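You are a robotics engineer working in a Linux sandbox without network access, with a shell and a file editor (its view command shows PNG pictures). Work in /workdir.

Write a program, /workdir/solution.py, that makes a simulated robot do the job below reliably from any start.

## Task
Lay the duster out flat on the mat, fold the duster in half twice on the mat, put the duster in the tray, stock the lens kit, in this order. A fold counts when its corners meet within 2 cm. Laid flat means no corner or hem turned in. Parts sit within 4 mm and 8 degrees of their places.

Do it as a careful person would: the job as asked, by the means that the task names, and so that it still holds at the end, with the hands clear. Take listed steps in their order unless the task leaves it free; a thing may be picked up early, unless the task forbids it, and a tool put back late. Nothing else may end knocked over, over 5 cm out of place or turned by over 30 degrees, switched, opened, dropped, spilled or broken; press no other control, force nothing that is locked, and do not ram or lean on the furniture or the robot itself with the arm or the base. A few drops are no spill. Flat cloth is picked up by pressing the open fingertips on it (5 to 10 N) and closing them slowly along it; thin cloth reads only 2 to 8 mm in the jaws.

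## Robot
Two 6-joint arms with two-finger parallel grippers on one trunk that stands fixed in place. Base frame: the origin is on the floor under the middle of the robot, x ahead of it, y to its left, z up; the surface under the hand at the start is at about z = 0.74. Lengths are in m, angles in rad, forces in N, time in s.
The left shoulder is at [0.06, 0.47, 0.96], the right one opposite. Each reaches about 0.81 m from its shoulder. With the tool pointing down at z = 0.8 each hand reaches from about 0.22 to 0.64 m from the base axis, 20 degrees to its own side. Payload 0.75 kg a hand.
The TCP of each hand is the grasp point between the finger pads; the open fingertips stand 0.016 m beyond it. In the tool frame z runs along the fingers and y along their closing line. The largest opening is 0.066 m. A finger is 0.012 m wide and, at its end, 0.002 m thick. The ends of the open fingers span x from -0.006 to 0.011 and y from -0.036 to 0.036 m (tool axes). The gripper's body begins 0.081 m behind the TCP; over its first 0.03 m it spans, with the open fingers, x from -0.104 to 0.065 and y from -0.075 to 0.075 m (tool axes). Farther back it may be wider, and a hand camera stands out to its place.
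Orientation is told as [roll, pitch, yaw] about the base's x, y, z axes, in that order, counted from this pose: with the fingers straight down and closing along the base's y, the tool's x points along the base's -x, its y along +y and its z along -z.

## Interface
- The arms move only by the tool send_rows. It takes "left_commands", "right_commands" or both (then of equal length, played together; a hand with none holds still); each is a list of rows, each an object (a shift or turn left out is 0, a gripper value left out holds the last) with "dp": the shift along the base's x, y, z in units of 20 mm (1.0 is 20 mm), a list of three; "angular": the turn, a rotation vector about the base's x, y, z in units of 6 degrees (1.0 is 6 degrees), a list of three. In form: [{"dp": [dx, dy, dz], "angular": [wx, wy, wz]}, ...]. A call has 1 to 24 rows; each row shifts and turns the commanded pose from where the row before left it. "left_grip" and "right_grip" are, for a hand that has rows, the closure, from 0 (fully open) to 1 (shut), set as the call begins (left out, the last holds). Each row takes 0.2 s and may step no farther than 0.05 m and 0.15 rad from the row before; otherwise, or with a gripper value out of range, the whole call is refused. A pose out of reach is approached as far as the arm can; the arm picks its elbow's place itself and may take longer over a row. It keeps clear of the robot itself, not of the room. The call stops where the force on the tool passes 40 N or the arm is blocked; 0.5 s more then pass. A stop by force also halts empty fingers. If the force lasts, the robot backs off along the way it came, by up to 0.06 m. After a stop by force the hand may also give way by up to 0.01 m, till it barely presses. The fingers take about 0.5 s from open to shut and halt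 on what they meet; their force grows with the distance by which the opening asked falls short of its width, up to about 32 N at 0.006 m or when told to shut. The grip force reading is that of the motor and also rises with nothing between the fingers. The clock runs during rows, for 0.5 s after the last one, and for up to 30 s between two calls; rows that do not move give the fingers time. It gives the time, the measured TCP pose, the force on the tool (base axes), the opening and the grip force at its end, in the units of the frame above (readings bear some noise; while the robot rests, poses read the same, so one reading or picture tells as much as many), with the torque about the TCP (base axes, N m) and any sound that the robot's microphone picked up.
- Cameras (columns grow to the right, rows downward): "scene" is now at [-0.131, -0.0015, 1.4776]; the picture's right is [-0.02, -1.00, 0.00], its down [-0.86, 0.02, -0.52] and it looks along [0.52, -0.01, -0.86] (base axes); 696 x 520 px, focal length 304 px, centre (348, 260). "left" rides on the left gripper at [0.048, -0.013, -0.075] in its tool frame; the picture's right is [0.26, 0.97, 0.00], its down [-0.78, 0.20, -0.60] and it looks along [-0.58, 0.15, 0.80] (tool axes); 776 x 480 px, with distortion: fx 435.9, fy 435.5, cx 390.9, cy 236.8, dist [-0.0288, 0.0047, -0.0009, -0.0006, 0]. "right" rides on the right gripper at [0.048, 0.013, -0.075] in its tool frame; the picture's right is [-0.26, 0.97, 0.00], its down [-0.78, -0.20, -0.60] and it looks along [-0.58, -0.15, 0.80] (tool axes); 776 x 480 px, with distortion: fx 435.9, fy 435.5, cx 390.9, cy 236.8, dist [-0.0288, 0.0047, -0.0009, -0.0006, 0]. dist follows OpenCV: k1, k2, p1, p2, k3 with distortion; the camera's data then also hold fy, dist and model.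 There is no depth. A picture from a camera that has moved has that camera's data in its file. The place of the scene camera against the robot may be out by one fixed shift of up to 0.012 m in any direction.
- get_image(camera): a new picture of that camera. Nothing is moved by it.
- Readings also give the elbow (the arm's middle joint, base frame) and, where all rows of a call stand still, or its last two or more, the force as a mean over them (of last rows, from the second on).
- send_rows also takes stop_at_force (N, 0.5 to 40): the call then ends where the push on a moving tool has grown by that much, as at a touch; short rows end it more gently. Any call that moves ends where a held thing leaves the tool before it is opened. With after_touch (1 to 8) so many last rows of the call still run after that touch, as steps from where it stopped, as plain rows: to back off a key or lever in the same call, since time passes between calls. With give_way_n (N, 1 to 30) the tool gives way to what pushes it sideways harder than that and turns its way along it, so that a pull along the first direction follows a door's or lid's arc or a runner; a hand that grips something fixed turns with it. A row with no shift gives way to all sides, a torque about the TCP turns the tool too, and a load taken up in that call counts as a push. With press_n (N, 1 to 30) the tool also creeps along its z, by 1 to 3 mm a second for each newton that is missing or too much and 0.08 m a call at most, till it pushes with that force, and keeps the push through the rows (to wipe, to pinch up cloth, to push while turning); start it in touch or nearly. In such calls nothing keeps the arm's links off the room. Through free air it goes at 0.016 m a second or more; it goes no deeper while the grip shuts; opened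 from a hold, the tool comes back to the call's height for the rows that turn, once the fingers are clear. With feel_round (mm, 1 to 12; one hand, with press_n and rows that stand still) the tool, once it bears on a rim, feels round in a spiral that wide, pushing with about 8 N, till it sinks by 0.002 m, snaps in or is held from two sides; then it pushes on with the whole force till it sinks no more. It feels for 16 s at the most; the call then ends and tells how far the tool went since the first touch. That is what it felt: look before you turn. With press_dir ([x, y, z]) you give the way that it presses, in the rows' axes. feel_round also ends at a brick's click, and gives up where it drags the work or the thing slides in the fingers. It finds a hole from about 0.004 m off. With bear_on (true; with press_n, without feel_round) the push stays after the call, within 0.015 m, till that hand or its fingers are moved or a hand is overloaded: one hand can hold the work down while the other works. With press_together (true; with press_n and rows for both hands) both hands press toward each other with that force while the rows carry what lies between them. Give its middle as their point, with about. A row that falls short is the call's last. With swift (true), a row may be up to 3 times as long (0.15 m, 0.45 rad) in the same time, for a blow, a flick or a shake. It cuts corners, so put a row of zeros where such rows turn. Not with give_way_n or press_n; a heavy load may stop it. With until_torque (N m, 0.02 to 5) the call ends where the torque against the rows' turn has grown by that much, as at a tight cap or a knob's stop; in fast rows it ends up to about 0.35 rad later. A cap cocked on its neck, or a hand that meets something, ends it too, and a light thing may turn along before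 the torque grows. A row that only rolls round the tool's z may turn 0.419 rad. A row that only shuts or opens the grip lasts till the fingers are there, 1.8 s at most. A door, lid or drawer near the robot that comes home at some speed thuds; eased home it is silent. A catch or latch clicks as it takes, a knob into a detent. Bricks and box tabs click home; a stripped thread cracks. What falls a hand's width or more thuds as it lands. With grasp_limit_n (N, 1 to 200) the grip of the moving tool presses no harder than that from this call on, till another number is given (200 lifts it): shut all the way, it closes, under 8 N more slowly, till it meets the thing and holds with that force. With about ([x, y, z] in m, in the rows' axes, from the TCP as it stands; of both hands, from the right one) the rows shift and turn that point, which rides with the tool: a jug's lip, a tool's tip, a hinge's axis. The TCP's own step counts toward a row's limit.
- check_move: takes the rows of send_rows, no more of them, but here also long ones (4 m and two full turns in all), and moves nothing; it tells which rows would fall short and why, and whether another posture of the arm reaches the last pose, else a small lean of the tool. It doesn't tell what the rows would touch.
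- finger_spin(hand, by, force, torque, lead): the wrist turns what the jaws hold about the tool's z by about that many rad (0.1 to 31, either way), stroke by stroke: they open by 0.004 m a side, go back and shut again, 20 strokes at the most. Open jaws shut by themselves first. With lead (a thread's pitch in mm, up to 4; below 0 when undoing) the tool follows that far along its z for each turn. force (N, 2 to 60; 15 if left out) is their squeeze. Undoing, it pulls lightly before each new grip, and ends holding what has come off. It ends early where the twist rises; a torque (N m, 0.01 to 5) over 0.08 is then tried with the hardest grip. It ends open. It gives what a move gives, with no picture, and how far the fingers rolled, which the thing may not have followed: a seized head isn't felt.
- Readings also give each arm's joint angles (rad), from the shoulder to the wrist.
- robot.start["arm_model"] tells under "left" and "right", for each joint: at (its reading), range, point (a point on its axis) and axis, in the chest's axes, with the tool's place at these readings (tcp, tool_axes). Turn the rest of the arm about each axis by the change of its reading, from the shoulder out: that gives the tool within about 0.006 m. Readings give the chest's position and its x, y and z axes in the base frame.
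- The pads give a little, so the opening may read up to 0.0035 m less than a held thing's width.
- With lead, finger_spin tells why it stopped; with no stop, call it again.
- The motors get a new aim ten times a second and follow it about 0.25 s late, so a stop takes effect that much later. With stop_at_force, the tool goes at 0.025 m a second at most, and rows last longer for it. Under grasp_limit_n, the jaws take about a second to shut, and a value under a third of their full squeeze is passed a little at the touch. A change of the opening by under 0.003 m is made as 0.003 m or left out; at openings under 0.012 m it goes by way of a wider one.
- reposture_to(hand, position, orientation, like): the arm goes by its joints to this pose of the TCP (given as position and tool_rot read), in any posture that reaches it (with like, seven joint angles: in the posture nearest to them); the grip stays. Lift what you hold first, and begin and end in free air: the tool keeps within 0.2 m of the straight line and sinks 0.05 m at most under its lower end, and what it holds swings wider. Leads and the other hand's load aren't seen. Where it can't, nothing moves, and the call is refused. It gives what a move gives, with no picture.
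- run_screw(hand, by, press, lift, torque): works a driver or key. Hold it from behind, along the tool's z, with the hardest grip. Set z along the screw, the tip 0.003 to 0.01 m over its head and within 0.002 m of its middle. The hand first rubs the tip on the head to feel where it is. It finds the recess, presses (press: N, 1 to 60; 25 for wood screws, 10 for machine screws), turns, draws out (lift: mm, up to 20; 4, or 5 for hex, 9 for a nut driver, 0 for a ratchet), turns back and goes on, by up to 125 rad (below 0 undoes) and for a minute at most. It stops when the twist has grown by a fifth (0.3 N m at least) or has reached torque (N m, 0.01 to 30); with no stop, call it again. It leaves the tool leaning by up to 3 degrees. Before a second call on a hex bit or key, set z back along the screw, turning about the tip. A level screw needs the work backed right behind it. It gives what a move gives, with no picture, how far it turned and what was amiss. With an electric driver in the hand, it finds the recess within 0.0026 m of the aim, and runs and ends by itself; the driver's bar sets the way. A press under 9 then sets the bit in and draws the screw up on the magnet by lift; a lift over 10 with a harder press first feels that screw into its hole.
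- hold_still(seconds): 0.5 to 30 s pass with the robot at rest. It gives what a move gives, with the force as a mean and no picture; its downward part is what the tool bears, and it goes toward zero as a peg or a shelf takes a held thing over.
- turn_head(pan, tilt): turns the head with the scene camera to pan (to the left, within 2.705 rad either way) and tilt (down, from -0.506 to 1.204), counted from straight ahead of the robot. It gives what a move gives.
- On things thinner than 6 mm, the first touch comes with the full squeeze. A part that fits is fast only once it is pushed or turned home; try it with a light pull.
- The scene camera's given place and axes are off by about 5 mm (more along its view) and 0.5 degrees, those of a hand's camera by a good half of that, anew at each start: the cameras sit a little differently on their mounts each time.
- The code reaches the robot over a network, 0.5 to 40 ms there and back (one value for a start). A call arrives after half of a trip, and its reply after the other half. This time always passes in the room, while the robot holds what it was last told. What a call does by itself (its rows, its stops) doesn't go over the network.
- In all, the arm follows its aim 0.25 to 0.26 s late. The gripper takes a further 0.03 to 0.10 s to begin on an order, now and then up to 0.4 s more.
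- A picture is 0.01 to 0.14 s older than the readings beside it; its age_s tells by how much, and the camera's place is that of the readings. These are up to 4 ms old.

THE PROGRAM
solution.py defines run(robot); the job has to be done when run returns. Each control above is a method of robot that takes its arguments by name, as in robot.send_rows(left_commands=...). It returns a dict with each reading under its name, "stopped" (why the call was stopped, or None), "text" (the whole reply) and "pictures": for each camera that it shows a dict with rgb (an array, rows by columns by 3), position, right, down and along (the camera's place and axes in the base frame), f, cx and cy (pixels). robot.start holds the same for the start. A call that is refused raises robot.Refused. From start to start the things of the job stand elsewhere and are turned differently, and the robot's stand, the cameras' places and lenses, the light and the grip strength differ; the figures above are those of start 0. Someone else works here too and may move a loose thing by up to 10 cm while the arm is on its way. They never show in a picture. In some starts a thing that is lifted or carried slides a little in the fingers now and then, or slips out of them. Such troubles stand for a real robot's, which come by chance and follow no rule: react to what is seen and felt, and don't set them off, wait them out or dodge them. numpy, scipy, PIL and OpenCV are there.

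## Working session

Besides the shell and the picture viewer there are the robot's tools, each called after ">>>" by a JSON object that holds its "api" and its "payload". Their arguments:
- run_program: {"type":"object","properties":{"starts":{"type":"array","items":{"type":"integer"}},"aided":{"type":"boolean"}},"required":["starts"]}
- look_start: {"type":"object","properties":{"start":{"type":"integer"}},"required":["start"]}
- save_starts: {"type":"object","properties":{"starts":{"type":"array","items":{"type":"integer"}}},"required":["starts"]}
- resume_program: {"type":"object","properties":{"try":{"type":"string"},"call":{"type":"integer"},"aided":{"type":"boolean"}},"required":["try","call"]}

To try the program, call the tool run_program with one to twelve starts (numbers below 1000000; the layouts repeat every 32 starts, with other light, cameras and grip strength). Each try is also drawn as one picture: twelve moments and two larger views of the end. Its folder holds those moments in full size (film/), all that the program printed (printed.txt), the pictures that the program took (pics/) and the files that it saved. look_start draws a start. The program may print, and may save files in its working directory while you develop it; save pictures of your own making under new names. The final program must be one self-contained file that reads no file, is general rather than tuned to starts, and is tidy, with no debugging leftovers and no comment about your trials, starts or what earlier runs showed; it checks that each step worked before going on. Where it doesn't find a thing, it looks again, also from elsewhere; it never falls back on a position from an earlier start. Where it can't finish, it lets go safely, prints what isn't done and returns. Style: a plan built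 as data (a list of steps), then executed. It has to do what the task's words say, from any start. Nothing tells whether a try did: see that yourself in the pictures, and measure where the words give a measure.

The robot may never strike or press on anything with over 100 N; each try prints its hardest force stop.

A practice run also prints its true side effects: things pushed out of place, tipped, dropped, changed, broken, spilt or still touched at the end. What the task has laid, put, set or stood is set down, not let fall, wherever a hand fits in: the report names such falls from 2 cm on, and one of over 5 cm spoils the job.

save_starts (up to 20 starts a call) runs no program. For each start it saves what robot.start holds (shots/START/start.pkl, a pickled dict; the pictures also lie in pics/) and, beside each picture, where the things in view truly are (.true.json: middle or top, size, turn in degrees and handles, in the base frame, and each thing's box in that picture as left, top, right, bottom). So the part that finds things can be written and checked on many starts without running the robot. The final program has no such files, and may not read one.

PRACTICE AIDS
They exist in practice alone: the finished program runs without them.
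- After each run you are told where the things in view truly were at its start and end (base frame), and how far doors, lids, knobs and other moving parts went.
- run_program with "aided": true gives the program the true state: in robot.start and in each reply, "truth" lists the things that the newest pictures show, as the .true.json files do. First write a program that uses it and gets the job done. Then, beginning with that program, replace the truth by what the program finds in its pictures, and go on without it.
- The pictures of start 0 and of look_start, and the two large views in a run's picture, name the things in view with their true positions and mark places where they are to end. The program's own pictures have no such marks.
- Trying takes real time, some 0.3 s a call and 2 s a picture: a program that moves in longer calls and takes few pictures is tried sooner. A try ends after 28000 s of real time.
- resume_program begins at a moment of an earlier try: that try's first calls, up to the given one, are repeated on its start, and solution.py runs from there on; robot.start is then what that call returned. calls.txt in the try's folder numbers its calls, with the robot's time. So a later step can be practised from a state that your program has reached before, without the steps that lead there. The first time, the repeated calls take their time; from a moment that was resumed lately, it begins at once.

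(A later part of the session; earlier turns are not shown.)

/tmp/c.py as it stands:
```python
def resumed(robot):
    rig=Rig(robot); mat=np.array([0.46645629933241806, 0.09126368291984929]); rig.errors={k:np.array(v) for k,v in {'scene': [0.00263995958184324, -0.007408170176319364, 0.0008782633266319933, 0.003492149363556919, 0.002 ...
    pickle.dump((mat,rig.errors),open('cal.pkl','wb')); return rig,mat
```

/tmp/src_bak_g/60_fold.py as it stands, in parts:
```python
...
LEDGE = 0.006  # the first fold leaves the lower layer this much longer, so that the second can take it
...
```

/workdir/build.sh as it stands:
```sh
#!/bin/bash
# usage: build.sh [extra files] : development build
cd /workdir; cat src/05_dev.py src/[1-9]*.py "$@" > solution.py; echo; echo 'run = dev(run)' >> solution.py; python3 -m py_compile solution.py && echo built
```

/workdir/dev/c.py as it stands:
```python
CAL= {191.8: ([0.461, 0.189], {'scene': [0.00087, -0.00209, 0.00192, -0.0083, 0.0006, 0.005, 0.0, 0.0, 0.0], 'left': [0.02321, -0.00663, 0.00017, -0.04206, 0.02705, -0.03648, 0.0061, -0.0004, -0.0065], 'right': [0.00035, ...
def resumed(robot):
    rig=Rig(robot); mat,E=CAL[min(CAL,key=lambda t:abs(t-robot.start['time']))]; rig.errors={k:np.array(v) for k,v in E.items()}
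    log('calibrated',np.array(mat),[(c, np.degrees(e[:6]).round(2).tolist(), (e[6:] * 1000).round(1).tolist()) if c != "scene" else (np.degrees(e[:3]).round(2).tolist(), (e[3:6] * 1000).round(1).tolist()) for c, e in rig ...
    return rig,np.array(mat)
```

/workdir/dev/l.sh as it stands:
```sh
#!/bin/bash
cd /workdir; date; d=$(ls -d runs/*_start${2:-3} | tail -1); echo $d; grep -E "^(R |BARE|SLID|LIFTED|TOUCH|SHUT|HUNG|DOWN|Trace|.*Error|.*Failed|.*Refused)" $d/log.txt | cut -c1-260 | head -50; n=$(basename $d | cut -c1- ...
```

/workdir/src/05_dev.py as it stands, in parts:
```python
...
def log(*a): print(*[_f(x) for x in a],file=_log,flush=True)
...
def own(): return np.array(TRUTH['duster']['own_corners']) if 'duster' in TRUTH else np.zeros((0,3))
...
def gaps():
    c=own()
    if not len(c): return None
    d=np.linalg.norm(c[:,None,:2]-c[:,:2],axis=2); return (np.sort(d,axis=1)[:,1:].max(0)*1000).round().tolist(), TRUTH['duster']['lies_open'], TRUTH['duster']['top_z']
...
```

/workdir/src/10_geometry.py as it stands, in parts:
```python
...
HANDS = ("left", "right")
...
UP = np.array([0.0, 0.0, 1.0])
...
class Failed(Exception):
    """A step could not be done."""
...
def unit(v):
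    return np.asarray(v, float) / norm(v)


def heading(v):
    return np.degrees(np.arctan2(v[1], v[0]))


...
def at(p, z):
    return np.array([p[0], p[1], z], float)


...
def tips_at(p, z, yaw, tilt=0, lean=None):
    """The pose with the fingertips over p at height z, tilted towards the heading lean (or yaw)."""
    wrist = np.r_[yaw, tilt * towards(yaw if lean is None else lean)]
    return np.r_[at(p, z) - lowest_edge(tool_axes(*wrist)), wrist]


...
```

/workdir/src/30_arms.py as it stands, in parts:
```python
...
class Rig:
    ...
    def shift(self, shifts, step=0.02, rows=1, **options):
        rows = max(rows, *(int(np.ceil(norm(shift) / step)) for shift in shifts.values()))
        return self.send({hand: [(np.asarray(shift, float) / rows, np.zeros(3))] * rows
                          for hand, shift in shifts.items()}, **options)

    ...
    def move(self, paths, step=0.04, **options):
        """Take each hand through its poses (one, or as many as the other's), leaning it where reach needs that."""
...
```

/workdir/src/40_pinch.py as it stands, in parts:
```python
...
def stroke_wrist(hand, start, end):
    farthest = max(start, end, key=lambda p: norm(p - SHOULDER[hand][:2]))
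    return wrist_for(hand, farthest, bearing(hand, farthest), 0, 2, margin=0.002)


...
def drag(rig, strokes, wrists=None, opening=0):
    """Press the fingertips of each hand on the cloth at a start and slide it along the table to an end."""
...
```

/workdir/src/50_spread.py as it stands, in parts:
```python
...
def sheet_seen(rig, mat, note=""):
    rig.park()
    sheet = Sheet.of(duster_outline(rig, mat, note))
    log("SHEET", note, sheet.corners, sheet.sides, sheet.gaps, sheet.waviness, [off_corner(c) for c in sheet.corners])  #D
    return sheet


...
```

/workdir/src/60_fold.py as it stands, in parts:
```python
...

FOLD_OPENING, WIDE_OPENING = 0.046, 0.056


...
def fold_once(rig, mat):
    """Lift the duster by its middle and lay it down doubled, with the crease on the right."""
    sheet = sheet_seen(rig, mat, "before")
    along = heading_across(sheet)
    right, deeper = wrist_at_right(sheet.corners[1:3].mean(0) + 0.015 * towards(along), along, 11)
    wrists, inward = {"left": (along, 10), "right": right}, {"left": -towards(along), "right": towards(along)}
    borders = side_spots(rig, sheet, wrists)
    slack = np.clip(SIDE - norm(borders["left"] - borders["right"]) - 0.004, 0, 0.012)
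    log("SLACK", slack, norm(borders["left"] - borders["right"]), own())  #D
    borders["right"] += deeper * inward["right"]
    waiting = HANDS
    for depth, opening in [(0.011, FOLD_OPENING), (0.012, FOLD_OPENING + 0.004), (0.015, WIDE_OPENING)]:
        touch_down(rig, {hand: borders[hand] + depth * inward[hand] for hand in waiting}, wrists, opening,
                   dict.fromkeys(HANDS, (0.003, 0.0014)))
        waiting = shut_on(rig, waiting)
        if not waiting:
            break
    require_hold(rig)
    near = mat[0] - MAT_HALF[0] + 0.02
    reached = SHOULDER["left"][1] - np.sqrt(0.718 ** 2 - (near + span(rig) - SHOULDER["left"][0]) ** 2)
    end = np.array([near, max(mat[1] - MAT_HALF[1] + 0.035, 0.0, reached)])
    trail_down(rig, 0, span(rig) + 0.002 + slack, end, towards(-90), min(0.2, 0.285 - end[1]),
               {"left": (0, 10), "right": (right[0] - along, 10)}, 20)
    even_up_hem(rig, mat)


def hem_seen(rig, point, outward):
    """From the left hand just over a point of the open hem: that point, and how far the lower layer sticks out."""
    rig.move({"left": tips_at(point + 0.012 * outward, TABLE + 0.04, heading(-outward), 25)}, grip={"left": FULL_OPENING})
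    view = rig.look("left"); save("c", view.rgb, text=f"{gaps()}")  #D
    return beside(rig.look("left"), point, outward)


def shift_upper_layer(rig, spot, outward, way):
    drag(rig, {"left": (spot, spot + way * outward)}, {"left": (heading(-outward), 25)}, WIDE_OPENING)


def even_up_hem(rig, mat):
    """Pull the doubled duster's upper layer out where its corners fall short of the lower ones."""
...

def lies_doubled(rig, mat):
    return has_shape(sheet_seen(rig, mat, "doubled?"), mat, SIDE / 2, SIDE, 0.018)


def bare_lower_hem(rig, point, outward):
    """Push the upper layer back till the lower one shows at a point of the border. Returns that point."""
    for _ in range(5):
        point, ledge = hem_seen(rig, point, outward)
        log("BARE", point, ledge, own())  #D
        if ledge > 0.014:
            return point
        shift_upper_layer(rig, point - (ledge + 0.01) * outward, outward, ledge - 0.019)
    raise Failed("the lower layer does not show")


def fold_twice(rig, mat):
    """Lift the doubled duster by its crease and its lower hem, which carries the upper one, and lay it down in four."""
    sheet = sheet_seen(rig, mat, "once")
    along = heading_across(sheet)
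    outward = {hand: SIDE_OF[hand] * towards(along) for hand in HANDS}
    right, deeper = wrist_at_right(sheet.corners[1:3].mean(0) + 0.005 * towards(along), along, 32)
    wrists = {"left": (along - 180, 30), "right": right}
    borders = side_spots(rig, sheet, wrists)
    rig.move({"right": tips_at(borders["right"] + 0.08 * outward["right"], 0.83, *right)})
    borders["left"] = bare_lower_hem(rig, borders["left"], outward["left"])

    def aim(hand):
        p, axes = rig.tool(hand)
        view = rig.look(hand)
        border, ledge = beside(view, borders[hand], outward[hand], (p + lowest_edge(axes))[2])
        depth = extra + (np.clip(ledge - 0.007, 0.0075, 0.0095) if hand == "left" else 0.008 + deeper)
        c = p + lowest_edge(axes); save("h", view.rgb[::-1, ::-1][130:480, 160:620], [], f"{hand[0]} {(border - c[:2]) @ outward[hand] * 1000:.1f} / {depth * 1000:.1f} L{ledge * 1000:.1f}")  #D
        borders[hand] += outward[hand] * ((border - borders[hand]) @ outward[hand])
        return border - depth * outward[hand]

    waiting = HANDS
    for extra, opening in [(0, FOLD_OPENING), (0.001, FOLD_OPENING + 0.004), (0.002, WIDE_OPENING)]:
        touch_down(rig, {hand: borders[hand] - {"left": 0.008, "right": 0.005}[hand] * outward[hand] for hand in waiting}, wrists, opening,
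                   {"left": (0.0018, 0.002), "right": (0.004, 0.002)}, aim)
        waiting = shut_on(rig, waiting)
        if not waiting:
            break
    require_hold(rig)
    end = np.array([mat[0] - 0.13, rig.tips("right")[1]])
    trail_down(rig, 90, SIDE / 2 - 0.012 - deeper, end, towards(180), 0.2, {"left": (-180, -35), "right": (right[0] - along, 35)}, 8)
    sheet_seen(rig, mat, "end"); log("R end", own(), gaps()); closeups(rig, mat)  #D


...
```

```bash
cd /workdir; for r in 082 102; do echo == $r; grep -E "^(R |BARE|SLID|SHUT|HUNG|DOWN|TOUCH)" runs/${r}_start3/log.txt | cut -c1-250; done; python3 dev/f3.py 101 v | cut -c1-400; grep -l "0.55" dev/w*.py dev/z*.py
```

```text
== 082
R C0 [[0.596, 0.139, 0.743], [0.588, 0.139, 0.743], [0.281, 0.137, 0.744], [0.278, 0.136, 0.744]]
R drag 0.55 0.05 -0.008 [[0, 0, 1], [8, -12, -1], [8, 3, -1], [1, 1, 1]]
R drag 0.32 0.05 -0.008 [[0, 0, 1], [8, -12, -1], [6, -3, -1], [1, 0, 1]]
TOUCH ['right', [0.3, 0.5], [-0.1, 0.0, -0.1], [-3.8, -5.3, 7.0]]
SHUT 53 right 0.0023 8.4 [0.445, -0.001, 0.752] [[0.596, 0.136, 0.743], [0.595, 0.124, 0.743], [0.288, 0.122, 0.743], [0.28, 0.123, 0.745]]
R right [[0, -3, -1], [-1, -3, 1], [1, -12, 0], [1, -13, 0]]
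TOUCH ['left', [1.3, -6.0], [-0.1, -0.5, 0.1], [-8.7, 5.8, 9.7]]
TOUCH ['left', [-2.3, 2.4], [0.5, 0.4, -0.1], [-3.7, 2.8, 8.1]]
TOUCH ['left', [-1.8, 2.3], [0.0, 0.8, 0.0], [-3.3, 1.7, 8.0]]
TOUCH ['left', [2.4, -3.5], [-0.1, -0.6, 0.3], [-5.7, 3.7, 8.2]]
TOUCH ['left', [0.6, 0.1], [0.0, -0.1, -0.5], [-4.8, 3.7, 7.7]]
SHUT 77 left 0.0029 11.0 [0.444, 0.134, 0.747] [[0.586, 0.141, 0.742], [0.582, 0.135, 0.743], [0.307, 0.137, 0.744], [0.299, 0.138, 0.745]]
R left [[-10, 2, -2], [-14, 8, 1], [20, 3, 1], [20, 2, 0]]
HUNG [[0.528, 0.153, 0.763], [0.543, 0.146, 0.778], [0.52, 0.155, 0.779], [0.522, 0.151, 0.769]] 0.1275 0.1363 [0.0026, 0.0022]
DOWN 81 [[0.477, 0.147, 0.742], [0.467, 0.14, 0.745], [0.458, 0.146, 0.741], [0.47, 0.144, 0.741]] 0.1274
R end [[0.477, 0.147, 0.743], [0.469, 0.14, 0.745], [0.458, 0.146, 0.741], [0.47, 0.144, 0.741]] [[12.0, 13.0, 19.0], 0.27, 0.759]
== 102
R C0 [[0.596, 0.139, 0.743], [0.588, 0.139, 0.743], [0.281, 0.137, 0.744], [0.278, 0.136, 0.744]]
BARE [0.439, 0.144] 0.0 [[0.596, 0.139, 0.743], [0.588, 0.139, 0.743], [0.281, 0.137, 0.744], [0.278, 0.136, 0.744]]
SLID [[[0.199, -18.999], [4.294, -17.708], [-5.667, -26.331]]]
BARE [0.439, 0.144] 0.0118 [[0.596, 0.139, 0.744], [0.583, 0.137, 0.743], [0.291, 0.14, 0.743], [0.279, 0.136, 0.745]]
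SLID [[[0.075, -7.2], [2.841, -5.278], [-2.257, -11.414]]]
BARE [0.439, 0.144] 0.0134 [[0.596, 0.139, 0.744], [0.581, 0.136, 0.743], [0.294, 0.141, 0.742], [0.279, 0.136, 0.746]]
SLID [[[0.059, -5.6], [3.774, -4.716], [-5.763, -11.771]]]
BARE [0.439, 0.144] 0.015 [[0.596, 0.139, 0.744], [0.579, 0.136, 0.743], [0.298, 0.142, 0.742], [0.279, 0.136, 0.746]]
TOUCH ['left', [-1.4, 1.4], [0.4, 0.4, 0.2], [-6.5, 5.7, 10.5]]
R fin 0.0072 [[-37, 25], [-37, 19], [19, 6], [6, 3]]
R released [[-37, 25], [-37, 18], [18, 5], [6, 3]]
SLID [[[-0.156, 14.899], [-1.754, 14.386], [6.167, 32.848]]]
R pulled [[-37, 25], [-35, 18], [14, 6], [6, 3]]
TOUCH ['left', [-2.2, 2.4], [0.7, 0.4, -0.2], [-4.1, 2.8, 7.1]] ['right', [-1.0, -0.8], [-0.4, 0.0, 0.2], [-3.8, -4.2, 7.2]]
TOUCH ['left', [-1.0, 0.7], [0.1, 0.3, -0.1], [-4.0, 3.1, 9.2]]
SHUT 89 left 0.0028 7.6 [0.442, 0.128, 0.749] -0.1 [[0.559, 0.164, 0.742], [0.554, 0.156, 0.743], [0.321, 0.158, 0.741], [0.284, 0.133, 0.746]]
SHUT 90 right 0.0017 32.9 [0.439, 0.022, 0.752] 1.4 [[0.559, 0.164, 0.742], [0.554, 0.156, 0.743], [0.321, 0.158, 0.741], [0.284, 0.133, 0.746]]
R shut [[-37, 25], [-34, 17], [40, 21], [6, -3]]
HUNG [[0.519, 0.171, 0.787], [0.558, 0.139, 0.781], [0.527, 0.156, 0.792], [0.529, 0.137, 0.755]] 0.0984 0.1085 [0.0028, 0.0017] [[2.5, -2.1, -0.8], [-1.6, -1.0, -0.6]]
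DOWN 100 [[0.452, 0.174, 0.742], [0.468, 0.138, 0.744], [0.443, 0.159, 0.741], [0.485, 0.134, 0.741]] 0.1013
R end [[0.452, 0.174, 0.743], [0.468, 0.138, 0.744], [0.443, 0.159, 0.741], [0.485, 0.134, 0.741]] [[17.0, 49.0, 52.0], 0.27, 0.768]
32 
 flat@156 F1(-10,0)(-1,1) e0:0 e1:0 bare:0 bare:7(-12,-5)(5,-1) bare:16(-13,-6)(11,1) lw4.1/4.4 rw3.8/31.3 
     shut (-13,-3) (-14,2) (17,2) (10,-2)  hung (24,-9,14) (1,-1,3) (-12,-6,9) down (-10,-13) (-4,-1) (-13,0) 
     end Tf(-10,-13,23) Bf(-4,-1,2) Tn(-13,0) max 16 !492 the swab tube is not FAILED:tube
33 
 flat@133 F1(-1,7)(3,2) e0:0 e1:0 bare:0 bare:8(-3,2)(8,1) bare:18(-3,1)(11,2) !240 the duster's edge is not FAILED:again bare:30(-16,-17)(17,-1) lw1.7/19.4 rw3.1/29.1 
     shut (-12,3) (-14,3) (17,-4) (10,-1)  hung (22,-9,33) (11,8,0) (-34,-44,7) down (-34,5) (0,23) (-33,-47) 
     end Tf(-35,4,3) Bf(0,23,4) Tn(-31,-47) max 76 FAILED:blower
34 
 flat@166 F1(-8,22)(-4,6) e0:0 e1:0 FAILED:once 
 flat@343 F1(-2,16)(-1,2) e0:0 e1:0 bare:0 bare:6(-5,10)(6,2) bare:11(-1,2)(9,2) bare:14(1,-4)(17,5) lw2.0/6.7 rw2.0/12.5 
     shut (-28,-22) (-14,-4) (19,2) (21,-15)  hung (9,-41,26) (11,-7,1) (-22,-40,2) down (-22,-15) (-2,6) (-12,-30) 
     end Tf(-25,-14,4) Bf(-1,5,2) Tn(-11,-30) max 36
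36 
 flat@456 F1(2,2)(8,6) e0:0 e1:0 bare:0 bare:13(-1,3)(19,8) bare:18(-2,2)(26,9) lw2.0/5.3 rw2.0/11.0 
     shut (-8,-5) (-10,-1) (38,23) (29,14)  hung (20,-59,-9) (31,-11,3) (-5,-20,14) down (11,-44) (-2,5) (-15,-21) 
     end Tf(12,-44,2) Bf(-2,5,12) Tn(-15,-21) max 50
40 
 flat@196 !246 the duster slipped FAILED:once
41
46 
 flat@192 F1(1,-1)(9,0) e0:0 e1:0 bare:0 bare:6(1,-1)(15,-1) bare:9(1,-1)(19,0) bare:11(1,-1)(20,0) bare:9(1,-1)(23,0) !309 the lower layer does not FAILED:again bare:18(1,-1)(22,-1) lw2.1/18.9 rw2.1/4.9 
     shut (-15,-1) (-10,2) (18,3) (9,1)  hung (-3,-18,3) (-2,-6,-2) (-19,13,29) down (1,-7) (0,2) (-31,2) 
     end Tf(1,-7,2) Bf(0,3,2) Tn(-31,3) max 33
49 
 flat@149 F1(-3,17)(1,1) e0:0 e1:3 bare:0 bare:6(0,4)(8,2) bare:13(-1,2)(15,5) bare:14(-1,2)(18,7) bare:12(-1,2)(24,11) !266 the lower layer does not FAILED:again bare:14(-2,1)(29,13) bare:14 lw0.0/0.8 rw8.4/3.1 lw2.1/24.1 
     shut (-28,10) (-30,18) (14,-1) (8,-3)  hung (28,26,32) (14,34,29) (-7,5,18) down (-21,31) (-20,36) (-16,6) 
     end Tf(-21,31,2) Bf(-20,36,0) Tn(-15,6) max 41 FAILED:again
50 
 flat@365 F1(-6,20)(-2,-4) e0:0 e1:0 bare:0 bare:3(-10,18)(1,-1) bare:15(-4,3)(10,-3) lw2.0/32.8 rw4.3/9.8 
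     shut (-19,4) (-22,12) (17,-2) (13,-4)  hung (17,-2,6) (-1,18,4) (-12,-13,2) down (12,9) (8,29) (-1,-1) 
     end Tf(12,9,1) Bf(8,29,0) Tn(-2,-1) max 31 FAILED:again
51 
 flat@146 F1(-4,9)(-1,0) e0:0 e1:0 bare:0 bare:3(-8,5)(6,2) bare:11(-13,2)(13,2) bare:15(-13,2)(15,3) lw3.0/5.7 rw1.8/22.4 
     shut (-12,3) (-15,5) (16,4) (10,1)  hung (8,-37,0) (5,6,4) (-15,-41,4) down (11,-31) (-3,7) (2,-30) 
     end Tf(7,-31,2) Bf(-4,7,1) Tn(1,-30) max 39
53 
 flat@223 F1(-4,7)(1,3) e0:0 e1:0 bare:0 bare:13(-5,5)(12,0) bare:17(-5,5)(16,0) lw1.9/6.4 rw4.1/24.2 
     shut (-9,-7) (-14,3) (18,2) (9,-3)  hung (21,-29,1) (1,0,3) (-3,-27,-4) down (10,-9) (1,13) (3,-17) 
     end Tf(10,-9,9) Bf(1,13,0) Tn(4,-16) max 29
62 
 flat@301 F1(1,-3)(2,2) e0:5 e1:0 bare:3 bare:16(-2,-2)(7,3) lw2.2/18.3 rw1.8/23.8 
     shut (-15,-6) (-15,-8) (15,7) (14,3)  hung (9,-6,2) (4,-2,-1) (-15,13,34) down (3,4) (3,1) (-26,17) 
     end Tf(3,4,6) Bf(3,2,1) Tn(-25,18) max 32
dev/w10.py
dev/w3.py
dev/w5.py
dev/z4.py
dev/z5.py
```

```bash
cd /workdir; cat src/50_spread.py; cat /tmp/c.py
```

```text
# ---------------------------------------------------------------- spreading the duster

DIAGONAL = 0.355


def duster_outline(rig, mat, note=""):
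    """The duster's outline on the table, as the scene camera sees it."""
    view = rig.look("scene")
    chart = view.from_above(mat, 0.33, 0.0015, TABLE + 0.002)
    mask = largest(opened(duster_mask(chart.rgb), 3))
    if mask.sum() < 500:
        raise Failed("the duster is not in sight")
    outline = outline_of(chart, mask)
    vp(view, chart, f"{note} A={area_of(outline):.4f}", [tip.point for tip in tips_of(outline)])  #D
    return outline


def area_of(outline):
    return cv2.contourArea(outline.astype(np.float32))


def hanging_cloth(rig, camera, top):
    """A view, and the pixels in it of the cloth that hangs below top."""
    view = rig.look(camera)
    mask = yellower_than_walls(view.rgb)
    if camera == "scene":
        mask &= ~(yellower_than_walls(rig.backdrop) & (cv2.absdiff(view.rgb, rig.backdrop).max(2) < 30))
        frame = view.project([top + [0, y, z] for y, z in [(-0.27, 0.02), (0.27, 0.02), (0.27, -0.52), (-0.27, -0.52)]])
        mask &= cv2.fillConvexPoly(np.zeros(mask.shape), frame.round().astype(np.int32), 1) > 0
    return view, pixels_of(largest(opened(mask, 3)))


def upright(view, pixels, point, axis):
    """The places of pixels in the upright plane through a point that is square to the base's x (0) or y (1)."""
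    rays = view.rays(pixels)
    return view.position + rays * (point[axis] - view.position[axis]) / rays[:, [axis]]


def hanging_shape(rig):
    """How far the duster hangs below the hands, and the area that it spans."""
    top = (rig.tips("left") + rig.tips("right")) / 2
    view, pixels = hanging_cloth(rig, "scene", top)
    if len(pixels) < 50:
        return SIDE, 0.0
    points = upright(view, pixels, top, 0)
    area = area_of(cv2.convexHull(points[:, 1:].astype(np.float32)))
    save("s", view.rgb[0:360, 170:530], [view.project(c) - [170, 0] for c in own()], f"D={top[2] - points[:, 2].min():.3f} A={area:.3f} {[off_corner(rig.tips(h)) for h in HANDS]}"); log("HANG", top, own() - top, span(rig), [(rig.width(h), rig.state[h + "_grip_force"]) for h in HANDS])  #D
    return np.clip(top[2] - points[:, 2].min(), 0.15, 0.33), area


def hands_holding(rig):
    return [hand for hand in HANDS if holding(rig, hand)]


def near_edge(mat):
    return mat[0] - MAT_HALF[0] - 0.025


def in_the_open(mat, point):
    """Whether a place is clear of the tray and of the table's edge."""
    return point[1] > mat[1] - MAT_HALF[1] - 0.012 and point[0] > near_edge(mat) + 0.01


def take_an_end(rig, mat, outline):
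    """Pinch any end of the duster, or else its middle, with the hand that gets there best."""
    options = [(tip.angle + Hold.across(tip).wrist(hand)[0] + 120 * rig.random.random(), hand, tip)
               for tip in tips_of(outline, bluntest=160) for hand in HANDS
               if in_the_open(mat, tip.point - [0.015, 0.03]) and Hold.across(tip).wrist(hand)]
    if options:
        _, hand, tip = min(options, key=lambda option: option[0])
        pinch(rig, {hand: Hold.across(tip)})
        return
    middle = max(grid_round(outline.mean(0), [0.06, 0.06], [0.01, 0.01]),
                 key=lambda p: cv2.pointPolygonTest(outline.astype(np.float32), p.tolist(), True))
    for hand in HANDS:
        wrist = wrist_for(hand, middle, bearing(hand, middle), 20)
        if wrist:
            close_on(rig, {hand: middle}, {hand: wrist[1:]}, PINCH_OPENING)
            return
    raise Failed("the duster is out of reach")


def dangle(rig, mat, hand, roll):
    """Let the duster hang from one raised hand, leaving its jaws that far round from the top."""
    top = np.array([0.39, 0.08 if hand == "left" else np.clip(mat[1] - 0.2, -0.08, -0.04), 1.40])
    ahead, now = bearing(hand, top), rig.pose(hand)
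    raised = tips_at(top, top[2], ahead - SIDE_OF[hand] * roll + 90 * (1 - rig.trail[hand]), 72, ahead)
    rig.move({hand: [np.r_[now[:2], max(now[2], 1.05), now[3:]], raised]})
    rig.stay([hand], rows=8)


def level_at(hand, point, back=0.0):
    """The pose with level fingers that point across the table, their tips that far short of a point."""
    yaw = -90 * SIDE_OF[hand]
    return np.r_[point - (back + FINGERTIP) * at(towards(yaw), 0), yaw, 90 * towards(yaw)]


def lowest_of(points):
    return points[points[:, 2] < points[:, 2].min() + 0.003].mean(0)


def lean_of(points, tip, above):
    """How far the middle of the hanging cloth lies beside its tip, that far above it."""
    band = points[(np.abs(points[:, 2] - tip[2] - above) < 0.003) & (norm(points - tip, axis=1) < above + 0.04)]
    return np.clip((band.min(0) + band.max(0)) / 2 - tip, -0.012, 0.012) * [1, 1, 0] if len(band) else np.zeros(3)


def lowest_corner(rig, hand, top, above):
    """Where to take the cloth that hangs from top, that far above its lowest tip; None if it is not seen."""
    scene, frontal = hanging_cloth(rig, "scene", top)
    if len(frontal) < 100:
        return None
    tip, sights = lowest_of(upright(scene, frontal, top, 0)), []
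    save("s", scene.rgb[0:360, 170:530], [scene.project(c) - [170, 0] for c in [tip, *own()[np.argsort(own()[:, 2])[:1]]]], f"D={top[2] - tip[2]:.3f} {[off_corner(top)]}")  #D
    for back, lower, aside in [(0.15, 0.05, 0.0), (0.09, 0.02, 0.03), (0.09, 0.02, -0.03)]:
        rig.move({hand: level_at(hand, at(tip + [aside, 0, 0], max(tip[2] - lower, 0.92)), back)}, grip={hand: FULL_OPENING})
        view, pixels = hanging_cloth(rig, hand, top)
        if len(pixels) < 200:
            save("a", view.rgb, text="none")  #D
            return None
        tip = lowest_of(upright(view, pixels, tip, 1))
        save("a", view.rgb, [view.project(tip), view.project(own()[own()[:, 2].argmin()])] if len(own()) else [], f"{hand[0]} {off_corner(tip)}")  #D
        sights.append((view.position, unit(tip - view.position)))
        tip[1] = lowest_of(upright(scene, frontal, tip, 0))[1]
    (one, from_one), (two, from_two) = sights[1:]
    ranges, gap = np.linalg.lstsq(np.c_[from_one, -from_two], two - one, rcond=None)[:2]
    crossing = two + ranges[1] * from_two
    log("TIP", "scene", (own()[own()[:, 2].argmin()] - tip) * 1000, "hand", (own()[own()[:, 2].argmin()] - crossing) * 1000, np.sqrt(gap.sum()) * 1000, norm(frontal - scene.project(crossing), axis=1).min())  #D
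    if gap.sum() < 0.005 ** 2 and norm(frontal - scene.project(crossing), axis=1).min() < 5 and norm(crossing - tip) < 0.07:
        tip = crossing
    sideways = upright(view, pixels, tip, 1)
    tip = lowest_of(sideways)
    return tip + above * UP + lean_of(sideways, tip, above) + lean_of(upright(scene, frontal, tip, 0), tip, above)


def take_lowest_corner(rig, mat, holder):
    """Dangle the duster and take its lowest tip, which is a corner, with the other hand. True if both hold it."""
    taker = HANDS[holder == "left"]
    rig.trail[taker] = 1
    for roll, above in [(90, 0.02), (125, 0.025), (70, 0.03), (150, 0.035)]:
        dangle(rig, mat, holder, roll)
        if not holding(rig, holder):
            break
        spot = lowest_corner(rig, taker, rig.tips(holder), above)
        if spot is not None:
            rig.settle({taker: level_at(taker, spot, 0.05)}, 0.004)
            rig.move({taker: level_at(taker, spot, -0.014)}, step=0.015)
            rig.settle({taker: level_at(taker, spot, -0.014)}, 0.004)
            rig.stay([taker], grip={taker: 0}, grasp_limit_n=200)
            rig.stay([taker], rows=2)
            hp(rig, taker, "air"); log("AIR", taker, rig.width(taker), rig.state[taker + "_grip_force"], off_corner(rig.tips(taker)), (own()[off_corner(rig.tips(taker))[0]] - rig.tips(taker)) if len(own()) else None, span(rig))  #D
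            if holding(rig, taker) and (rig.width(taker) > 0.001 or not holding(rig, holder)):
                return holding(rig, holder)
            rig.stay([taker], grip={taker: FULL_OPENING})
            rig.move({taker: level_at(taker, spot, 0.2)})
    return False


def hand_over(rig, mat, holder):
    """Pass the duster on by its lowest corner, unless the hands then hold it by a whole diagonal."""
    if not take_lowest_corner(rig, mat, holder):
        if hands_holding(rig) == [holder]:
            rig.park([HANDS[holder == "left"]])
            put_down(rig, mat, holder)
    elif span(rig) < DIAGONAL:
        hold_abreast(rig, mat, 0.9 * span(rig))
        rig.stay([holder], grip={holder: FULL_OPENING})
        rig.shift({holder: np.array([0, 0.06 * SIDE_OF[holder], 0.04])})


def put_down(rig, mat, hand):
    """Lower the duster from one hand onto the middle of the mat."""
    place = np.array([mat[0] - 0.08, min(mat[1], 0.12) if hand == "right" else mat[1]])
    yaw = bearing(hand, place)
    rig.move({hand: [tips_at(place + [0.04, 0], 1.2, yaw, 30), tips_at(place, TABLE + 0.04, yaw, 15)]})
    let_go(rig, [hand], FULL_OPENING)


def abreast(rig, y, width, x, z, tilt, lean=None):
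    """Poses for the hands on a line across the table, the right one at y."""
    places = {"left": (x, y + width), "right": (x, y)}
    return {hand: tips_at(p, z, -87 * SIDE_OF[hand] * rig.trail[hand], tilt, bearing(hand, p) if lean is None else lean)
            for hand, p in places.items()}


def hold_abreast(rig, mat, width):
    hung = abreast(rig, min(mat[1] - 0.14, 0.06), width, mat[0] - 0.04, 1.17, 35)
    lift = np.r_[max(0, 0.88 - min(rig.pose(hand)[2] for hand in HANDS)) * UP, 0, 0, 0]
    rig.move({hand: [rig.pose(hand) + lift, hung[hand]] for hand in HANDS})
    rig.move(hung)


def right_reach(y, distance):
    """How far ahead a place at y is when it has that distance from the right shoulder."""
    return SHOULDER["right"][0] + np.sqrt(distance ** 2 - (y - SHOULDER["right"][1]) ** 2)


def lay(rig, y, width, depth, touch, ending):
    """Let the hanging cloth touch down at x = touch, and trail it towards the robot through the last stations.

    Where the right hand falls far short of that, the cloth is swung out. True if both hands still hold it.
    """
    reached, hung = min(touch, right_reach(y, 0.755)), TABLE + depth
    log("LAY", width, depth, y, reached, touch)  #D
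    if touch - reached > 0.08:
        parts = [([(reached - 0.14, hung + 0.04, 68)], 0.025),
                 ([(reached, hung + 0.025, 68), (reached, hung - 0.022, 68)], 0.048), (ending, 0.025)]
    else:
        parts = [([(reached, hung + 0.04, 35)], 0.025), ([(reached - 0.06, hung - 0.03, 35), *ending], 0.025)]
    for stations, step in parts:
        poses = [abreast(rig, y, width, *station) for station in stations]
        rig.move({hand: [pose[hand] for pose in poses] for hand in HANDS}, step=step)
        if len(hands_holding(rig)) < 2:
            return False
        if step > 0.03: sv2(rig, "swung"); log("SWUNG", own())  #D
    return True


def take_next_corner(rig, mat, width, depth):
    """Lay down the triangle that hangs from a diagonal, and take its apex with the left hand."""
    y = np.clip(max(mat[1] - 0.15, 0.03), mat[1] - 0.18, mat[1] + 0.25 - width)
    near, rest = near_edge(mat) + 0.025, max(0.02, depth - 0.24)
    if not lay(rig, y, width, depth, near + min(depth, 0.24) + 0.08,
               [(near + 0.03, TABLE + rest + 0.03, 25), (near, TABLE + rest, 25)]):
        return
    set_down(rig, ["left"])
    rig.park(["left"])
    held, options = rig.tips("right")[:2], []
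    for tip in tips_of(duster_outline(rig, mat, "laid")):
        hem = tip.point - held
        if hem[0] > 0.08 and norm(hem) > 0.22 and Hold.across(tip).wrist("left"):
            options.append((max(0, abs(norm(hem) - SIDE + 0.015) - 0.015) * 1000
                            + 0.5 * abs(tip.angle - 90) + 0.5 * heading(hem), tip))
    log("NEXT", [(cost, tip.point, norm(tip.point - held), tip.angle, off_corner(tip.point)) for cost, tip in options])  #D
    if options:
        pinch(rig, {"left": Hold.across(min(options, key=lambda option: option[0])[1])})
    else:
        set_down(rig, ["right"])


def right_hem(mat):
    """The y at which the spread duster's right hem is clear of the tray and yet in reach."""
    return np.clip(-0.03, mat[1] - 0.188, mat[1] - 0.165)


def lay_over_edge(rig, mat, width, depth):
    """Trail the hanging cloth out till its held hem is past the table's edge, where it unfurls when let go."""
    edge = near_edge(mat)
    if not lay(rig, right_hem(mat) + 0.037, width, depth, edge + 0.40,
               [(edge + 0.03, TABLE + 0.08, 10), (edge - 0.035, TABLE + 0.06, 20, 180), (edge - 0.035, TABLE + 0.016, 30, 180)]):
        return
    rig.look("scene"); log("OVER", own())  #D
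    rig.stay(HANDS, grip=dict.fromkeys(HANDS, 0.03))
    rig.shift({hand: np.array([0.04, 0, 0.08]) for hand in HANDS})


def hem_holds(mat, outline):
    """Holds at both ends of the cleanest hem that the hands can reach, in pleats that run along it; or None."""
    tips = [tip for tip in tips_of(outline, bluntest=135) if in_the_open(mat, tip.point)]
    options = []
    for left, right in permutations(tips, 2):
        hem = left.point - right.point
        outward = towards(heading(hem) - 90)
        outward *= np.sign((left.point - outline.mean(0)) @ outward)
        beyond = (outline - left.point) @ outward
        if 0.22 < norm(hem) < 0.335 and -20 < heading(hem) < 130 and beyond.max() < 0.04 and beyond.min() < -0.1:
            sag = norm(outline - (left.point + right.point) / 2, axis=1).min()
            cost = 1000 * abs(norm(hem) - SIDE) + 0.5 * (abs(left.angle - 90) + abs(right.angle - 90)) + 500 * (beyond.max() + sag)
            options.append((cost + 0.1 * abs(heading(hem) - 90), {
                hand: Hold(Tip(tip.point, unit(outward + SIDE_OF[hand] * unit(hem)), 90), heading(hem),
                           -0.005 * outward - 0.02 * SIDE_OF[hand] * unit(hem)) for hand, tip in zip(HANDS, (left, right))}))
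    log("HEMS", [(cost, [off_corner(hold.tip.point) for hold in holds.values()], [bool(hold.wrist(hand)) for hand, hold in holds.items()]) for cost, holds in options])  #D
    return next((holds for cost, holds in sorted(options, key=lambda option: option[0])
                 if cost < 120 and all(hold.wrist(hand) for hand, hold in holds.items())), None)


def far_corners(outline):
    """The left and the right end of a far hem that lies at its full length; or None."""
    options = []
    for left, right in permutations(tips_of(outline, bluntest=125), 2):
        hem = left.point - right.point
        ahead = towards(heading(hem) - 90)
        if abs(norm(hem) - SIDE) < 0.028 and ahead[0] > 0.7 and np.max((outline - left.point) @ ahead) < 0.02:
            options.append((abs(norm(hem) - SIDE), [left.point, right.point]))
    return np.array(min(options, key=lambda option: option[0])[1]) if options else None


def lies_square(mat, outline):
    """Whether the cloth has its full width all the way from its far hem to the table's edge."""
    corners = far_corners(outline)
    if corners is None:
        return False
    along = unit(corners[0] - corners[1])
    on_table = outline[outline[:, 0] > near_edge(mat) + 0.015]
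    across, behind = ((on_table - corners[1]) @ np.c_[along, towards(heading(along) + 90)]).T
    lengths = np.array([behind[np.abs(across - side) < 0.015].max(initial=0.01) for side in (0, norm(corners[0] - corners[1]))])
    ends = corners[::-1] + lengths[:, None] * towards(heading(along) + 90)
    fill = area_of(on_table) / (lengths.mean() * SIDE)
    log("SQUARE", norm(corners[0] - corners[1]), lengths, ends, fill)  #D
    return fill > 0.95 and all(end[0] < near_edge(mat) + 0.03 or length > SIDE - 0.012 for end, length in zip(ends, lengths))


def draw_onto_mat(rig, mat):
    """Pull the duster onto the mat by its far corners: by both as far as the right hand reaches, then by turns."""
    far = mat[0] - MAT_HALF[0] + SIDE + 0.008
    goals = np.array([[far, right_hem(mat) + SIDE], [far, right_hem(mat)]])
    for _ in range(12):
        rig.park()
        corners = far_corners(duster_outline(rig, mat, "draw"))
        log("DRAW", corners is not None and goals - corners)  #D
        if corners is None or np.max(goals[:, 0] - corners[:, 0]) < 0.018:
            return
        along, lags = unit(corners[0] - corners[1]), goals - corners
        starts = corners + 0.015 * (towards(heading(along) + 90) - np.outer([1, -1], along))
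        share = share_in_reach("right", starts[1], lags[1])
        if share * lags[:, 0].min() > 0.025:
            strokes = {hand: (start, start + share * lag) for hand, start, lag in zip(HANDS, starts, lags)}
        else:
            last = np.argmax(lags[:, 0])
            outward = 1 - 2 * last
            shift = np.array([min(lags[last, 0], np.ptp(lags[:, 0]) + 0.025), outward * np.clip(outward * lags[last, 1], 0.002, 0.01)])
            share, hand = max((share_in_reach(hand, starts[last], shift), hand) for hand in HANDS)
            if share * shift[0] < 0.012:
                return
            strokes = {hand: (starts[last], starts[last] + share * shift)}
        log("STROKES", strokes)  #D
        rig.rise(strokes, 0.82)
        drag(rig, strokes)


@dataclass
class Sheet:
    """The four-sided figure that an outline follows; corners run far left, far right, near right, near left."""
    corners: np.ndarray
    gaps: np.ndarray
    waviness: float

    @classmethod
    def of(cls, outline):
        box = cv2.boxPoints(cv2.minAreaRect(outline.astype(np.float32))).astype(float)
        box = box[np.argsort(-wrap(heading((box - box.mean(0)).T) + 90))]
        corners = np.roll(box, -np.argmax(box @ [1, 1]), 0)
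        for tolerance in (0.015, 0.005):
            lines = []
            for start, end in zip(corners, np.roll(corners, -1, 0)):
                along = unit(end - start)
                s, d = ((outline - start) @ np.c_[along, along[::-1] * [-1, 1]]).T
                near = (np.abs(d) < tolerance) & (s > 0.012) & (s < norm(end - start) - 0.012)
                slope, offset = np.polyfit(s[near], d[near], 1) if near.sum() > 15 else (0, 0)
                normal = along[::-1] * [-1, 1] - slope * along
                lines.append(np.r_[normal, normal @ start + offset])
            lines = np.array(lines)
            corners = np.array([np.linalg.solve(lines[[i - 1, i], :2], lines[[i - 1, i], 2]) for i in range(4)])
        return cls(corners, np.array([norm(outline - corner, axis=1).min() for corner in corners]),
                   np.abs(outline @ lines[:, :2].T - lines[:, 2]).min(1).max())

    @property
    def sides(self):
        return norm(np.roll(self.corners, -1, 0) - self.corners, axis=1)


def sheet_seen(rig, mat, note=""):
    rig.park()
    sheet = Sheet.of(duster_outline(rig, mat, note))
    log("SHEET", note, sheet.corners, sheet.sides, sheet.gaps, sheet.waviness, [off_corner(c) for c in sheet.corners])  #D
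    return sheet


def has_shape(sheet, mat, width, depth, leeway):
    """Whether the sheet is a plain rectangle of that size on the mat."""
    return (np.all(np.abs(sheet.sides - [width, depth] * 2) < leeway) and max(sheet.gaps.max(), sheet.waviness) < 0.016
            and np.all(np.abs(sheet.corners - mat) < MAT_HALF + 0.021))


def lies_flat(rig, mat):
    return has_shape(sheet_seen(rig, mat, "flat?"), mat, SIDE, SIDE, 0.014)


def work_in_the_air(rig, mat):
    """Open out the duster between both hands, and go on as its shape allows."""
    diagonal = span(rig) > DIAGONAL
    width = span(rig) + 0.008
    hold_abreast(rig, mat, width)
    if not diagonal:
        stretch(rig, 0.275)
        width = max(width, span(rig) + 0.008)
    depth, area = hanging_shape(rig)
    if len(hands_holding(rig)) < 2:
        return
    if diagonal:
        take_next_corner(rig, mat, width, depth)
    elif area > 0.066 and depth > 0.25:
        lay_over_edge(rig, mat, width, depth)
    else:
        let_go(rig, [HANDS[rig.random.integers(2)]], FULL_OPENING)


def duster_found(rig, mat):
    """The outline of the duster on the table; if it is not there, it may cling to a shut hand."""
    for hand in HANDS:
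        try:
            return duster_outline(rig, mat, "free")
        except Failed:
            put_down(rig, mat, hand)
            rig.park()
    return duster_outline(rig, mat)


def spread(rig, mat):
    """Pass the duster from corner to corner till it hangs open, trail it out, and draw it onto the mat."""
    retakes, drawn = 0, False
    for _ in range(70):
        hands = hands_holding(rig)
        log("ROUND", rig.state["time"], _calls[0], hands, retakes)  #D
        idle = [hand for hand in HANDS if hand not in hands]
        if hands and idle and rig.width(idle[0]) < 0.01:
            rig.stay(idle, grip={idle[0]: FULL_OPENING})
        rig.park(idle)
        if len(hands) == 2:
            work_in_the_air(rig, mat)
            drawn = False
        elif hands:
            hand_over(rig, mat, hands[0])
            retakes = 0
        else:
            outline = duster_found(rig, mat)
            if not drawn and lies_square(mat, outline):
                draw_onto_mat(rig, mat)
                drawn = True
                if lies_flat(rig, mat):
                    return
            elif area_of(outline) > 0.03 and retakes < 3 and (holds := hem_holds(mat, outline)):
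                pinch(rig, holds)
                retakes += 1
            else:
                take_an_end(rig, mat, outline)
    raise Failed("the duster would not lie flat")
def resumed(robot):
    rig=Rig(robot); mat=np.array([0.46645629933241806, 0.09126368291984929]); rig.errors={k:np.array(v) for k,v in {'scene': [0.00263995958184324, -0.007408170176319364, 0.0008782633266319933, 0.003492149363556919, 0.002367164043390365, 0.005892594726975959, 8.18691178031624e-22, -2.8082802929317747e-22, 2.1142436664753627e-22], 'left': [0.027506550707934542, -0.006221666653090199, 0.004480379582964125, -0.04807049708085793, 0.012561621177217463, 0.002795828385187973, 0.002612679914074571, 0.0008974206602561909, -0.0015608044884888581], 'right': [0.022187408927191912, -0.009498170331449509, 0.006240306970363047, -0.04410941981370115, -0.03270841018417722, 0.023547027355916305, -0.0008174801182477609, -0.0002228565201766125, 0.0022413754462437185]}.items()}
    pickle.dump((mat,rig.errors),open('cal.pkl','wb')); return rig,mat
```

```bash
cd /workdir; cp -r src /tmp/src_bak_j; python3 - <<'E'
import re
s=open('src/60_fold.py').read()
a=s.index('def shift_upper_layer'); b=s.index('def lies_doubled')
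s=s[:a]+'''def bare_lower_hem(rig, mat):
    """Slide the doubled duster's upper layer, always by pulling it, till an even strip of the lower one shows."""
    corners = sheet_seen(rig, mat, "uneven").corners
    outward, along = unit(corners[0] + corners[3] - corners[1] - corners[2]), unit(corners[0] - corners[3])
    hem = {"left": corners[0] - 0.04 * along, "right": corners[3] + 0.04 * along}
    crease = {"left": corners[1] - 0.04 * along + 0.03 * outward, "right": corners[2] + 0.04 * along + 0.03 * outward}
    log("R FOLD1", own(), gaps())  #D
    rig.move({"left": tips_at(hem["left"], 0.84, heading(-outward), 30)})
    for _ in range(7):
        ledges = {}
        for end in HANDS:
            hem[end], ledges[end] = hem_seen(rig, hem[end], outward)
        log("R EVEN", _calls[0], "%.0f/%.0f" % (ledges["left"] * 1000, ledges["right"] * 1000), own())  #D
        mean, widest = np.mean(list(ledges.values())), max(HANDS, key=ledges.get)
        if -0.0015 < mean - LEDGE < 0.003 and ledges[widest] - mean < 0.003:
            return
        if ledges[widest] > LEDGE + 0.004:
            spot = hem[widest] - (ledges[widest] + 0.01) * outward
            drag(rig, {"left": (spot, spot + 0.8 * (ledges[widest] - LEDGE) * outward)}, {"left": (heading(-outward), 25)}, WIDE_OPENING)
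        else:
            strokes = {hand: (crease[hand], crease[hand] - max(LEDGE - ledges[hand], 0.0005) * outward) for hand in HANDS}
            rig.move({hand: tips_at(crease[hand], 0.82, *stroke_wrist(hand, *strokes[hand])[1:]) for hand in HANDS})
            drag(rig, strokes)
            rig.shift({"left": 0.02 * UP, "right": at(-0.09 * outward, 0.07)}, step=0.04)
    raise Failed("the duster's hems would not line up")


'''+s[b:]
a=s.index('def bare_lower_hem(rig, point'); b=s.index('def fold_twice')
s=s[:a]+s[b:]
s=s.replace("    even_up_hem(rig, mat)\n","    bare_lower_hem(rig, mat)\n")
s=s.replace('''    rig.move({"right": tips_at(borders["right"] + 0.08 * outward["right"], 0.83, *right)})
    borders["left"] = bare_lower_hem(rig, borders["left"], outward["left"])
''','''    log("BARE", 0, 0, 0, own())  #D
''')
s=s.replace("np.clip(ledge - 0.007, 0.0075, 0.0095)","np.clip(ledge - 0.0045, 0.005, 0.009)")
s=s.replace('{"left": 0.008, "right": 0.005}[hand] * outward[hand]','0.005 * outward[hand]')
s=s.replace("FOLD_OPENING, WIDE_OPENING = 0.046, 0.056","FOLD_OPENING, WIDE_OPENING = 0.046, 0.056\nLEDGE = 0.010")
s=s.replace("SIDE / 2 - 0.012 - deeper","SIDE / 2 - 0.010 - deeper")
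open('src/60_fold.py','w').write(s)
E
cat > dev/w18.py <<'E'
MAXCALLS[0]=260
def run(robot):
    rig,mat=resumed(robot)
    fold_once(rig,mat); fold_twice(rig,mat)
E
./build.sh /tmp/c.py dev/w18.py
```

```text
built
```

>>> {"api": "resume_program", "payload": {"try": "072_start3", "call": 120, "aided": true}}

```text
start 3: the program ran to its end; ended at 371 s after 181 calls; force stops 0; side effects: none; picture: runs/104_start3/film.png
truly, at the start (base frame, m): duster middle [0.411, 0.043, 0.76], its own corners [[0.383, 0.104, 0.741], [0.418, 0.064, 0.759], [0.461, -0.078, 0.742], [0.361, 0.016, 0.746]], 20% lying open; mat top [0.463, 0.089, 0.741], turned -90.0 degrees; tray top [0.403, -0.236, 0.744], turned -90.0 degrees; lens spray bottle middle [0.622, -0.447, 0.788], turned 27.0 degrees; lens brush middle [0.629, -0.357, 0.79], turned -71.0 degrees; air blower middle [0.317, -0.422, 0.79], turned -60.0 degrees; swab tube middle [0.501, -0.386, 0.78], turned 1.0 degrees; tray middle [0.435, -0.236, 0.752], turned -90.0 degrees
truly, at the end (base frame, m): duster middle [0.41, 0.029, 0.752], its own corners [[0.491, 0.056, 0.753], [0.471, 0.117, 0.742], [0.472, 0.114, 0.741], [0.473, 0.047, 0.741]], 29% lying open; mat top [0.463, 0.089, 0.741], turned -90.0 degrees; tray top [0.403, -0.236, 0.744], turned -90.0 degrees; lens spray bottle middle [0.622, -0.447, 0.788], turned 27.0 degrees; lens brush middle [0.629, -0.357, 0.79], turned -71.0 degrees; air blower middle [0.317, -0.422, 0.79], turned -60.0 degrees; swab tube middle [0.501, -0.386, 0.78], turned 1.0 degrees; clamp bar middle [0.538, 0.439, 0.744], turned 0.0 degrees; lens wipe carton middle [0.883, 0.199, 0.757], turned -87.0 degrees; thumb nut middle [0.423, 0.434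, 0.747], turned -90.0 degrees; leaflet middle [0.769, -0.169, 0.873], turned -90.0 degrees; thumb nut middle [0.348, 0.434, 0.747], turned -90.0 degrees; ferrule carton middle [0.888, 0.359, 0.777], turned -95.0 degrees; tray middle [0.435, -0.236, 0.752], turned -90.0 degrees; backup battery middle [0.573, 0.544, 0.761], turned -86.0 degrees; thumb nut middle [0.383, 0.499, 0.747], turned -90.0 degrees
```

```bash
cd /workdir; dev/l.sh
```

```text
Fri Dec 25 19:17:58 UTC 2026
runs/104_start3
TOUCH ['left', [0.4, -1.0], [-0.0, -0.1, -0.3], [-3.9, 1.8, 9.1]] ['right', [-1.0, -0.1], [0.0, 0.1, -0.4], [-1.9, -4.3, 10.4]]
SHUT 26 left 0.0015 16.2 [0.442, 0.239, 0.745] -1.5 [[0.585, 0.242, 0.741], [0.301, 0.236, 0.741], [0.305, -0.076, 0.741], [0.586, -0.075, 0.741]]
SHUT 27 right 0.0018 32.7 [0.446, -0.052, 0.748] 1.4 [[0.585, 0.242, 0.741], [0.301, 0.236, 0.741], [0.305, -0.076, 0.741], [0.586, -0.075, 0.741]]
HUNG [[0.602, 0.195, 0.775], [0.592, 0.21, 0.776], [0.283, 0.212, 0.779], [0.293, 0.181, 0.775]] 0.294 0.2938 [0.0015, 0.0018] [[4.9, -2.6, -1.0], [1.5, 2.8, -2.2]]
DOWN 37 [[0.599, 0.13, 0.744], [0.588, 0.144, 0.742], [0.28, 0.13, 0.742], [0.283, 0.122, 0.741]] 0.2898
R FOLD1 [[0.599, 0.13, 0.744], [0.588, 0.144, 0.742], [0.28, 0.131, 0.742], [0.283, 0.122, 0.741]] [[18.0, 316.0, 319.0], 0.51, 0.757]
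R EVEN 50 0/0 [[0.599, 0.13, 0.744], [0.588, 0.144, 0.742], [0.28, 0.131, 0.742], [0.283, 0.122, 0.741]]
SLID [[[0.384, -9.993], [3.372, -8.086], [-9.152, -20.4]], [[0.384, -9.993], [-1.964, -8.585], [3.342, -19.642]]]
LIFTED [[-4.206, -3.233, 24.67], [-5.784, -17.672, 28.499]]
R EVEN 65 0/9 [[0.599, 0.13, 0.744], [0.583, 0.138, 0.742], [0.276, 0.115, 0.744], [0.283, 0.122, 0.741]]
SLID [[[0.384, -9.993], [3.088, -8.466], [-7.378, -17.642]], [[0.035, -0.899], [0.202, 0.001], [-0.301, -2.7]]]
LIFTED [[-4.923, -2.708, 20.503], [-4.702, -8.807, 28.779]]
R EVEN 80 2/12 [[0.599, 0.13, 0.744], [0.585, 0.131, 0.743], [0.278, 0.112, 0.745], [0.283, 0.122, 0.741]]
SLID [[[0.288, -7.494], [2.589, -6.468], [-8.875, -17.089]], [[0.019, -0.5], [0.204, 0.034], [-0.529, -2.106]]]
LIFTED [[-5.339, -0.992, 20.707], [-3.991, -8.198, 30.555]]
R EVEN 96 8/14 [[0.599, 0.13, 0.744], [0.585, 0.125, 0.743], [0.279, 0.11, 0.745], [0.283, 0.122, 0.741]]
SLID [[[-0.138, 3.597], [-0.622, 2.904], [-0.367, 14.248]]]
LIFTED [[-4.9, 6.215, 37.244]]
R EVEN 110 8/13 [[0.599, 0.13, 0.744], [0.585, 0.125, 0.743], [0.279, 0.112, 0.744], [0.283, 0.122, 0.741]]
BARE 0 0 0 [[0.599, 0.13, 0.744], [0.585, 0.125, 0.743], [0.279, 0.112, 0.744], [0.283, 0.122, 0.741]]
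TOUCH ['left', [0.1, 0.8], [0.1, -0.3, -0.1], [-5.7, 4.7, 10.6]] ['right', [-1.3, -7.7], [-0.9, 0.3, 0.0], [-3.7, -4.5, 7.8]]
TOUCH ['right', [-2.9, 1.2], [0.1, 0.1, 0.2], [-2.8, -4.4, 9.3]]
TOUCH ['right', [0.4, 1.1], [0.1, 0.1, 0.1], [-4.3, -3.8, 8.4]]
SHUT 145 left 0.0011 0.1 [0.447, 0.126, 0.748] 0.4 [[0.598, 0.127, 0.743], [0.583, 0.122, 0.743], [0.286, 0.101, 0.744], [0.285, 0.113, 0.741]]
SHUT 146 right 0.0079 11.7 [0.448, -0.013, 0.752] 1.2 [[0.598, 0.127, 0.743], [0.583, 0.122, 0.743], [0.286, 0.101, 0.744], [0.285, 0.113, 0.741]]
TOUCH ['left', [-1.1, -0.2], [0.3, 0.2, -0.1], [-5.2, 4.0, 8.7]]
SHUT 157 left 0.0016 33.0 [0.448, 0.125, 0.748] 1.2 [[0.596, 0.126, 0.743], [0.582, 0.121, 0.743], [0.307, 0.123, 0.743], [0.287, 0.114, 0.741]]
HUNG [[0.522, 0.062, 0.742], [0.548, 0.126, 0.779], [0.519, 0.126, 0.776], [0.47, 0.049, 0.741]] 0.1351 0.148 [0.0016, 0.0017] [[2.2, -2.2, 0.8], [4.4, 4.4, -1.1]]
DOWN 166 [[0.491, 0.055, 0.754], [0.471, 0.116, 0.741], [0.473, 0.114, 0.741], [0.473, 0.047, 0.741]] 0.14
R end [[0.491, 0.056, 0.753], [0.471, 0.117, 0.742], [0.472, 0.114, 0.741], [0.473, 0.047, 0.741]] [[20.0, 67.0, 70.0], 0.29, 0.78]
(1920, 1642)
```

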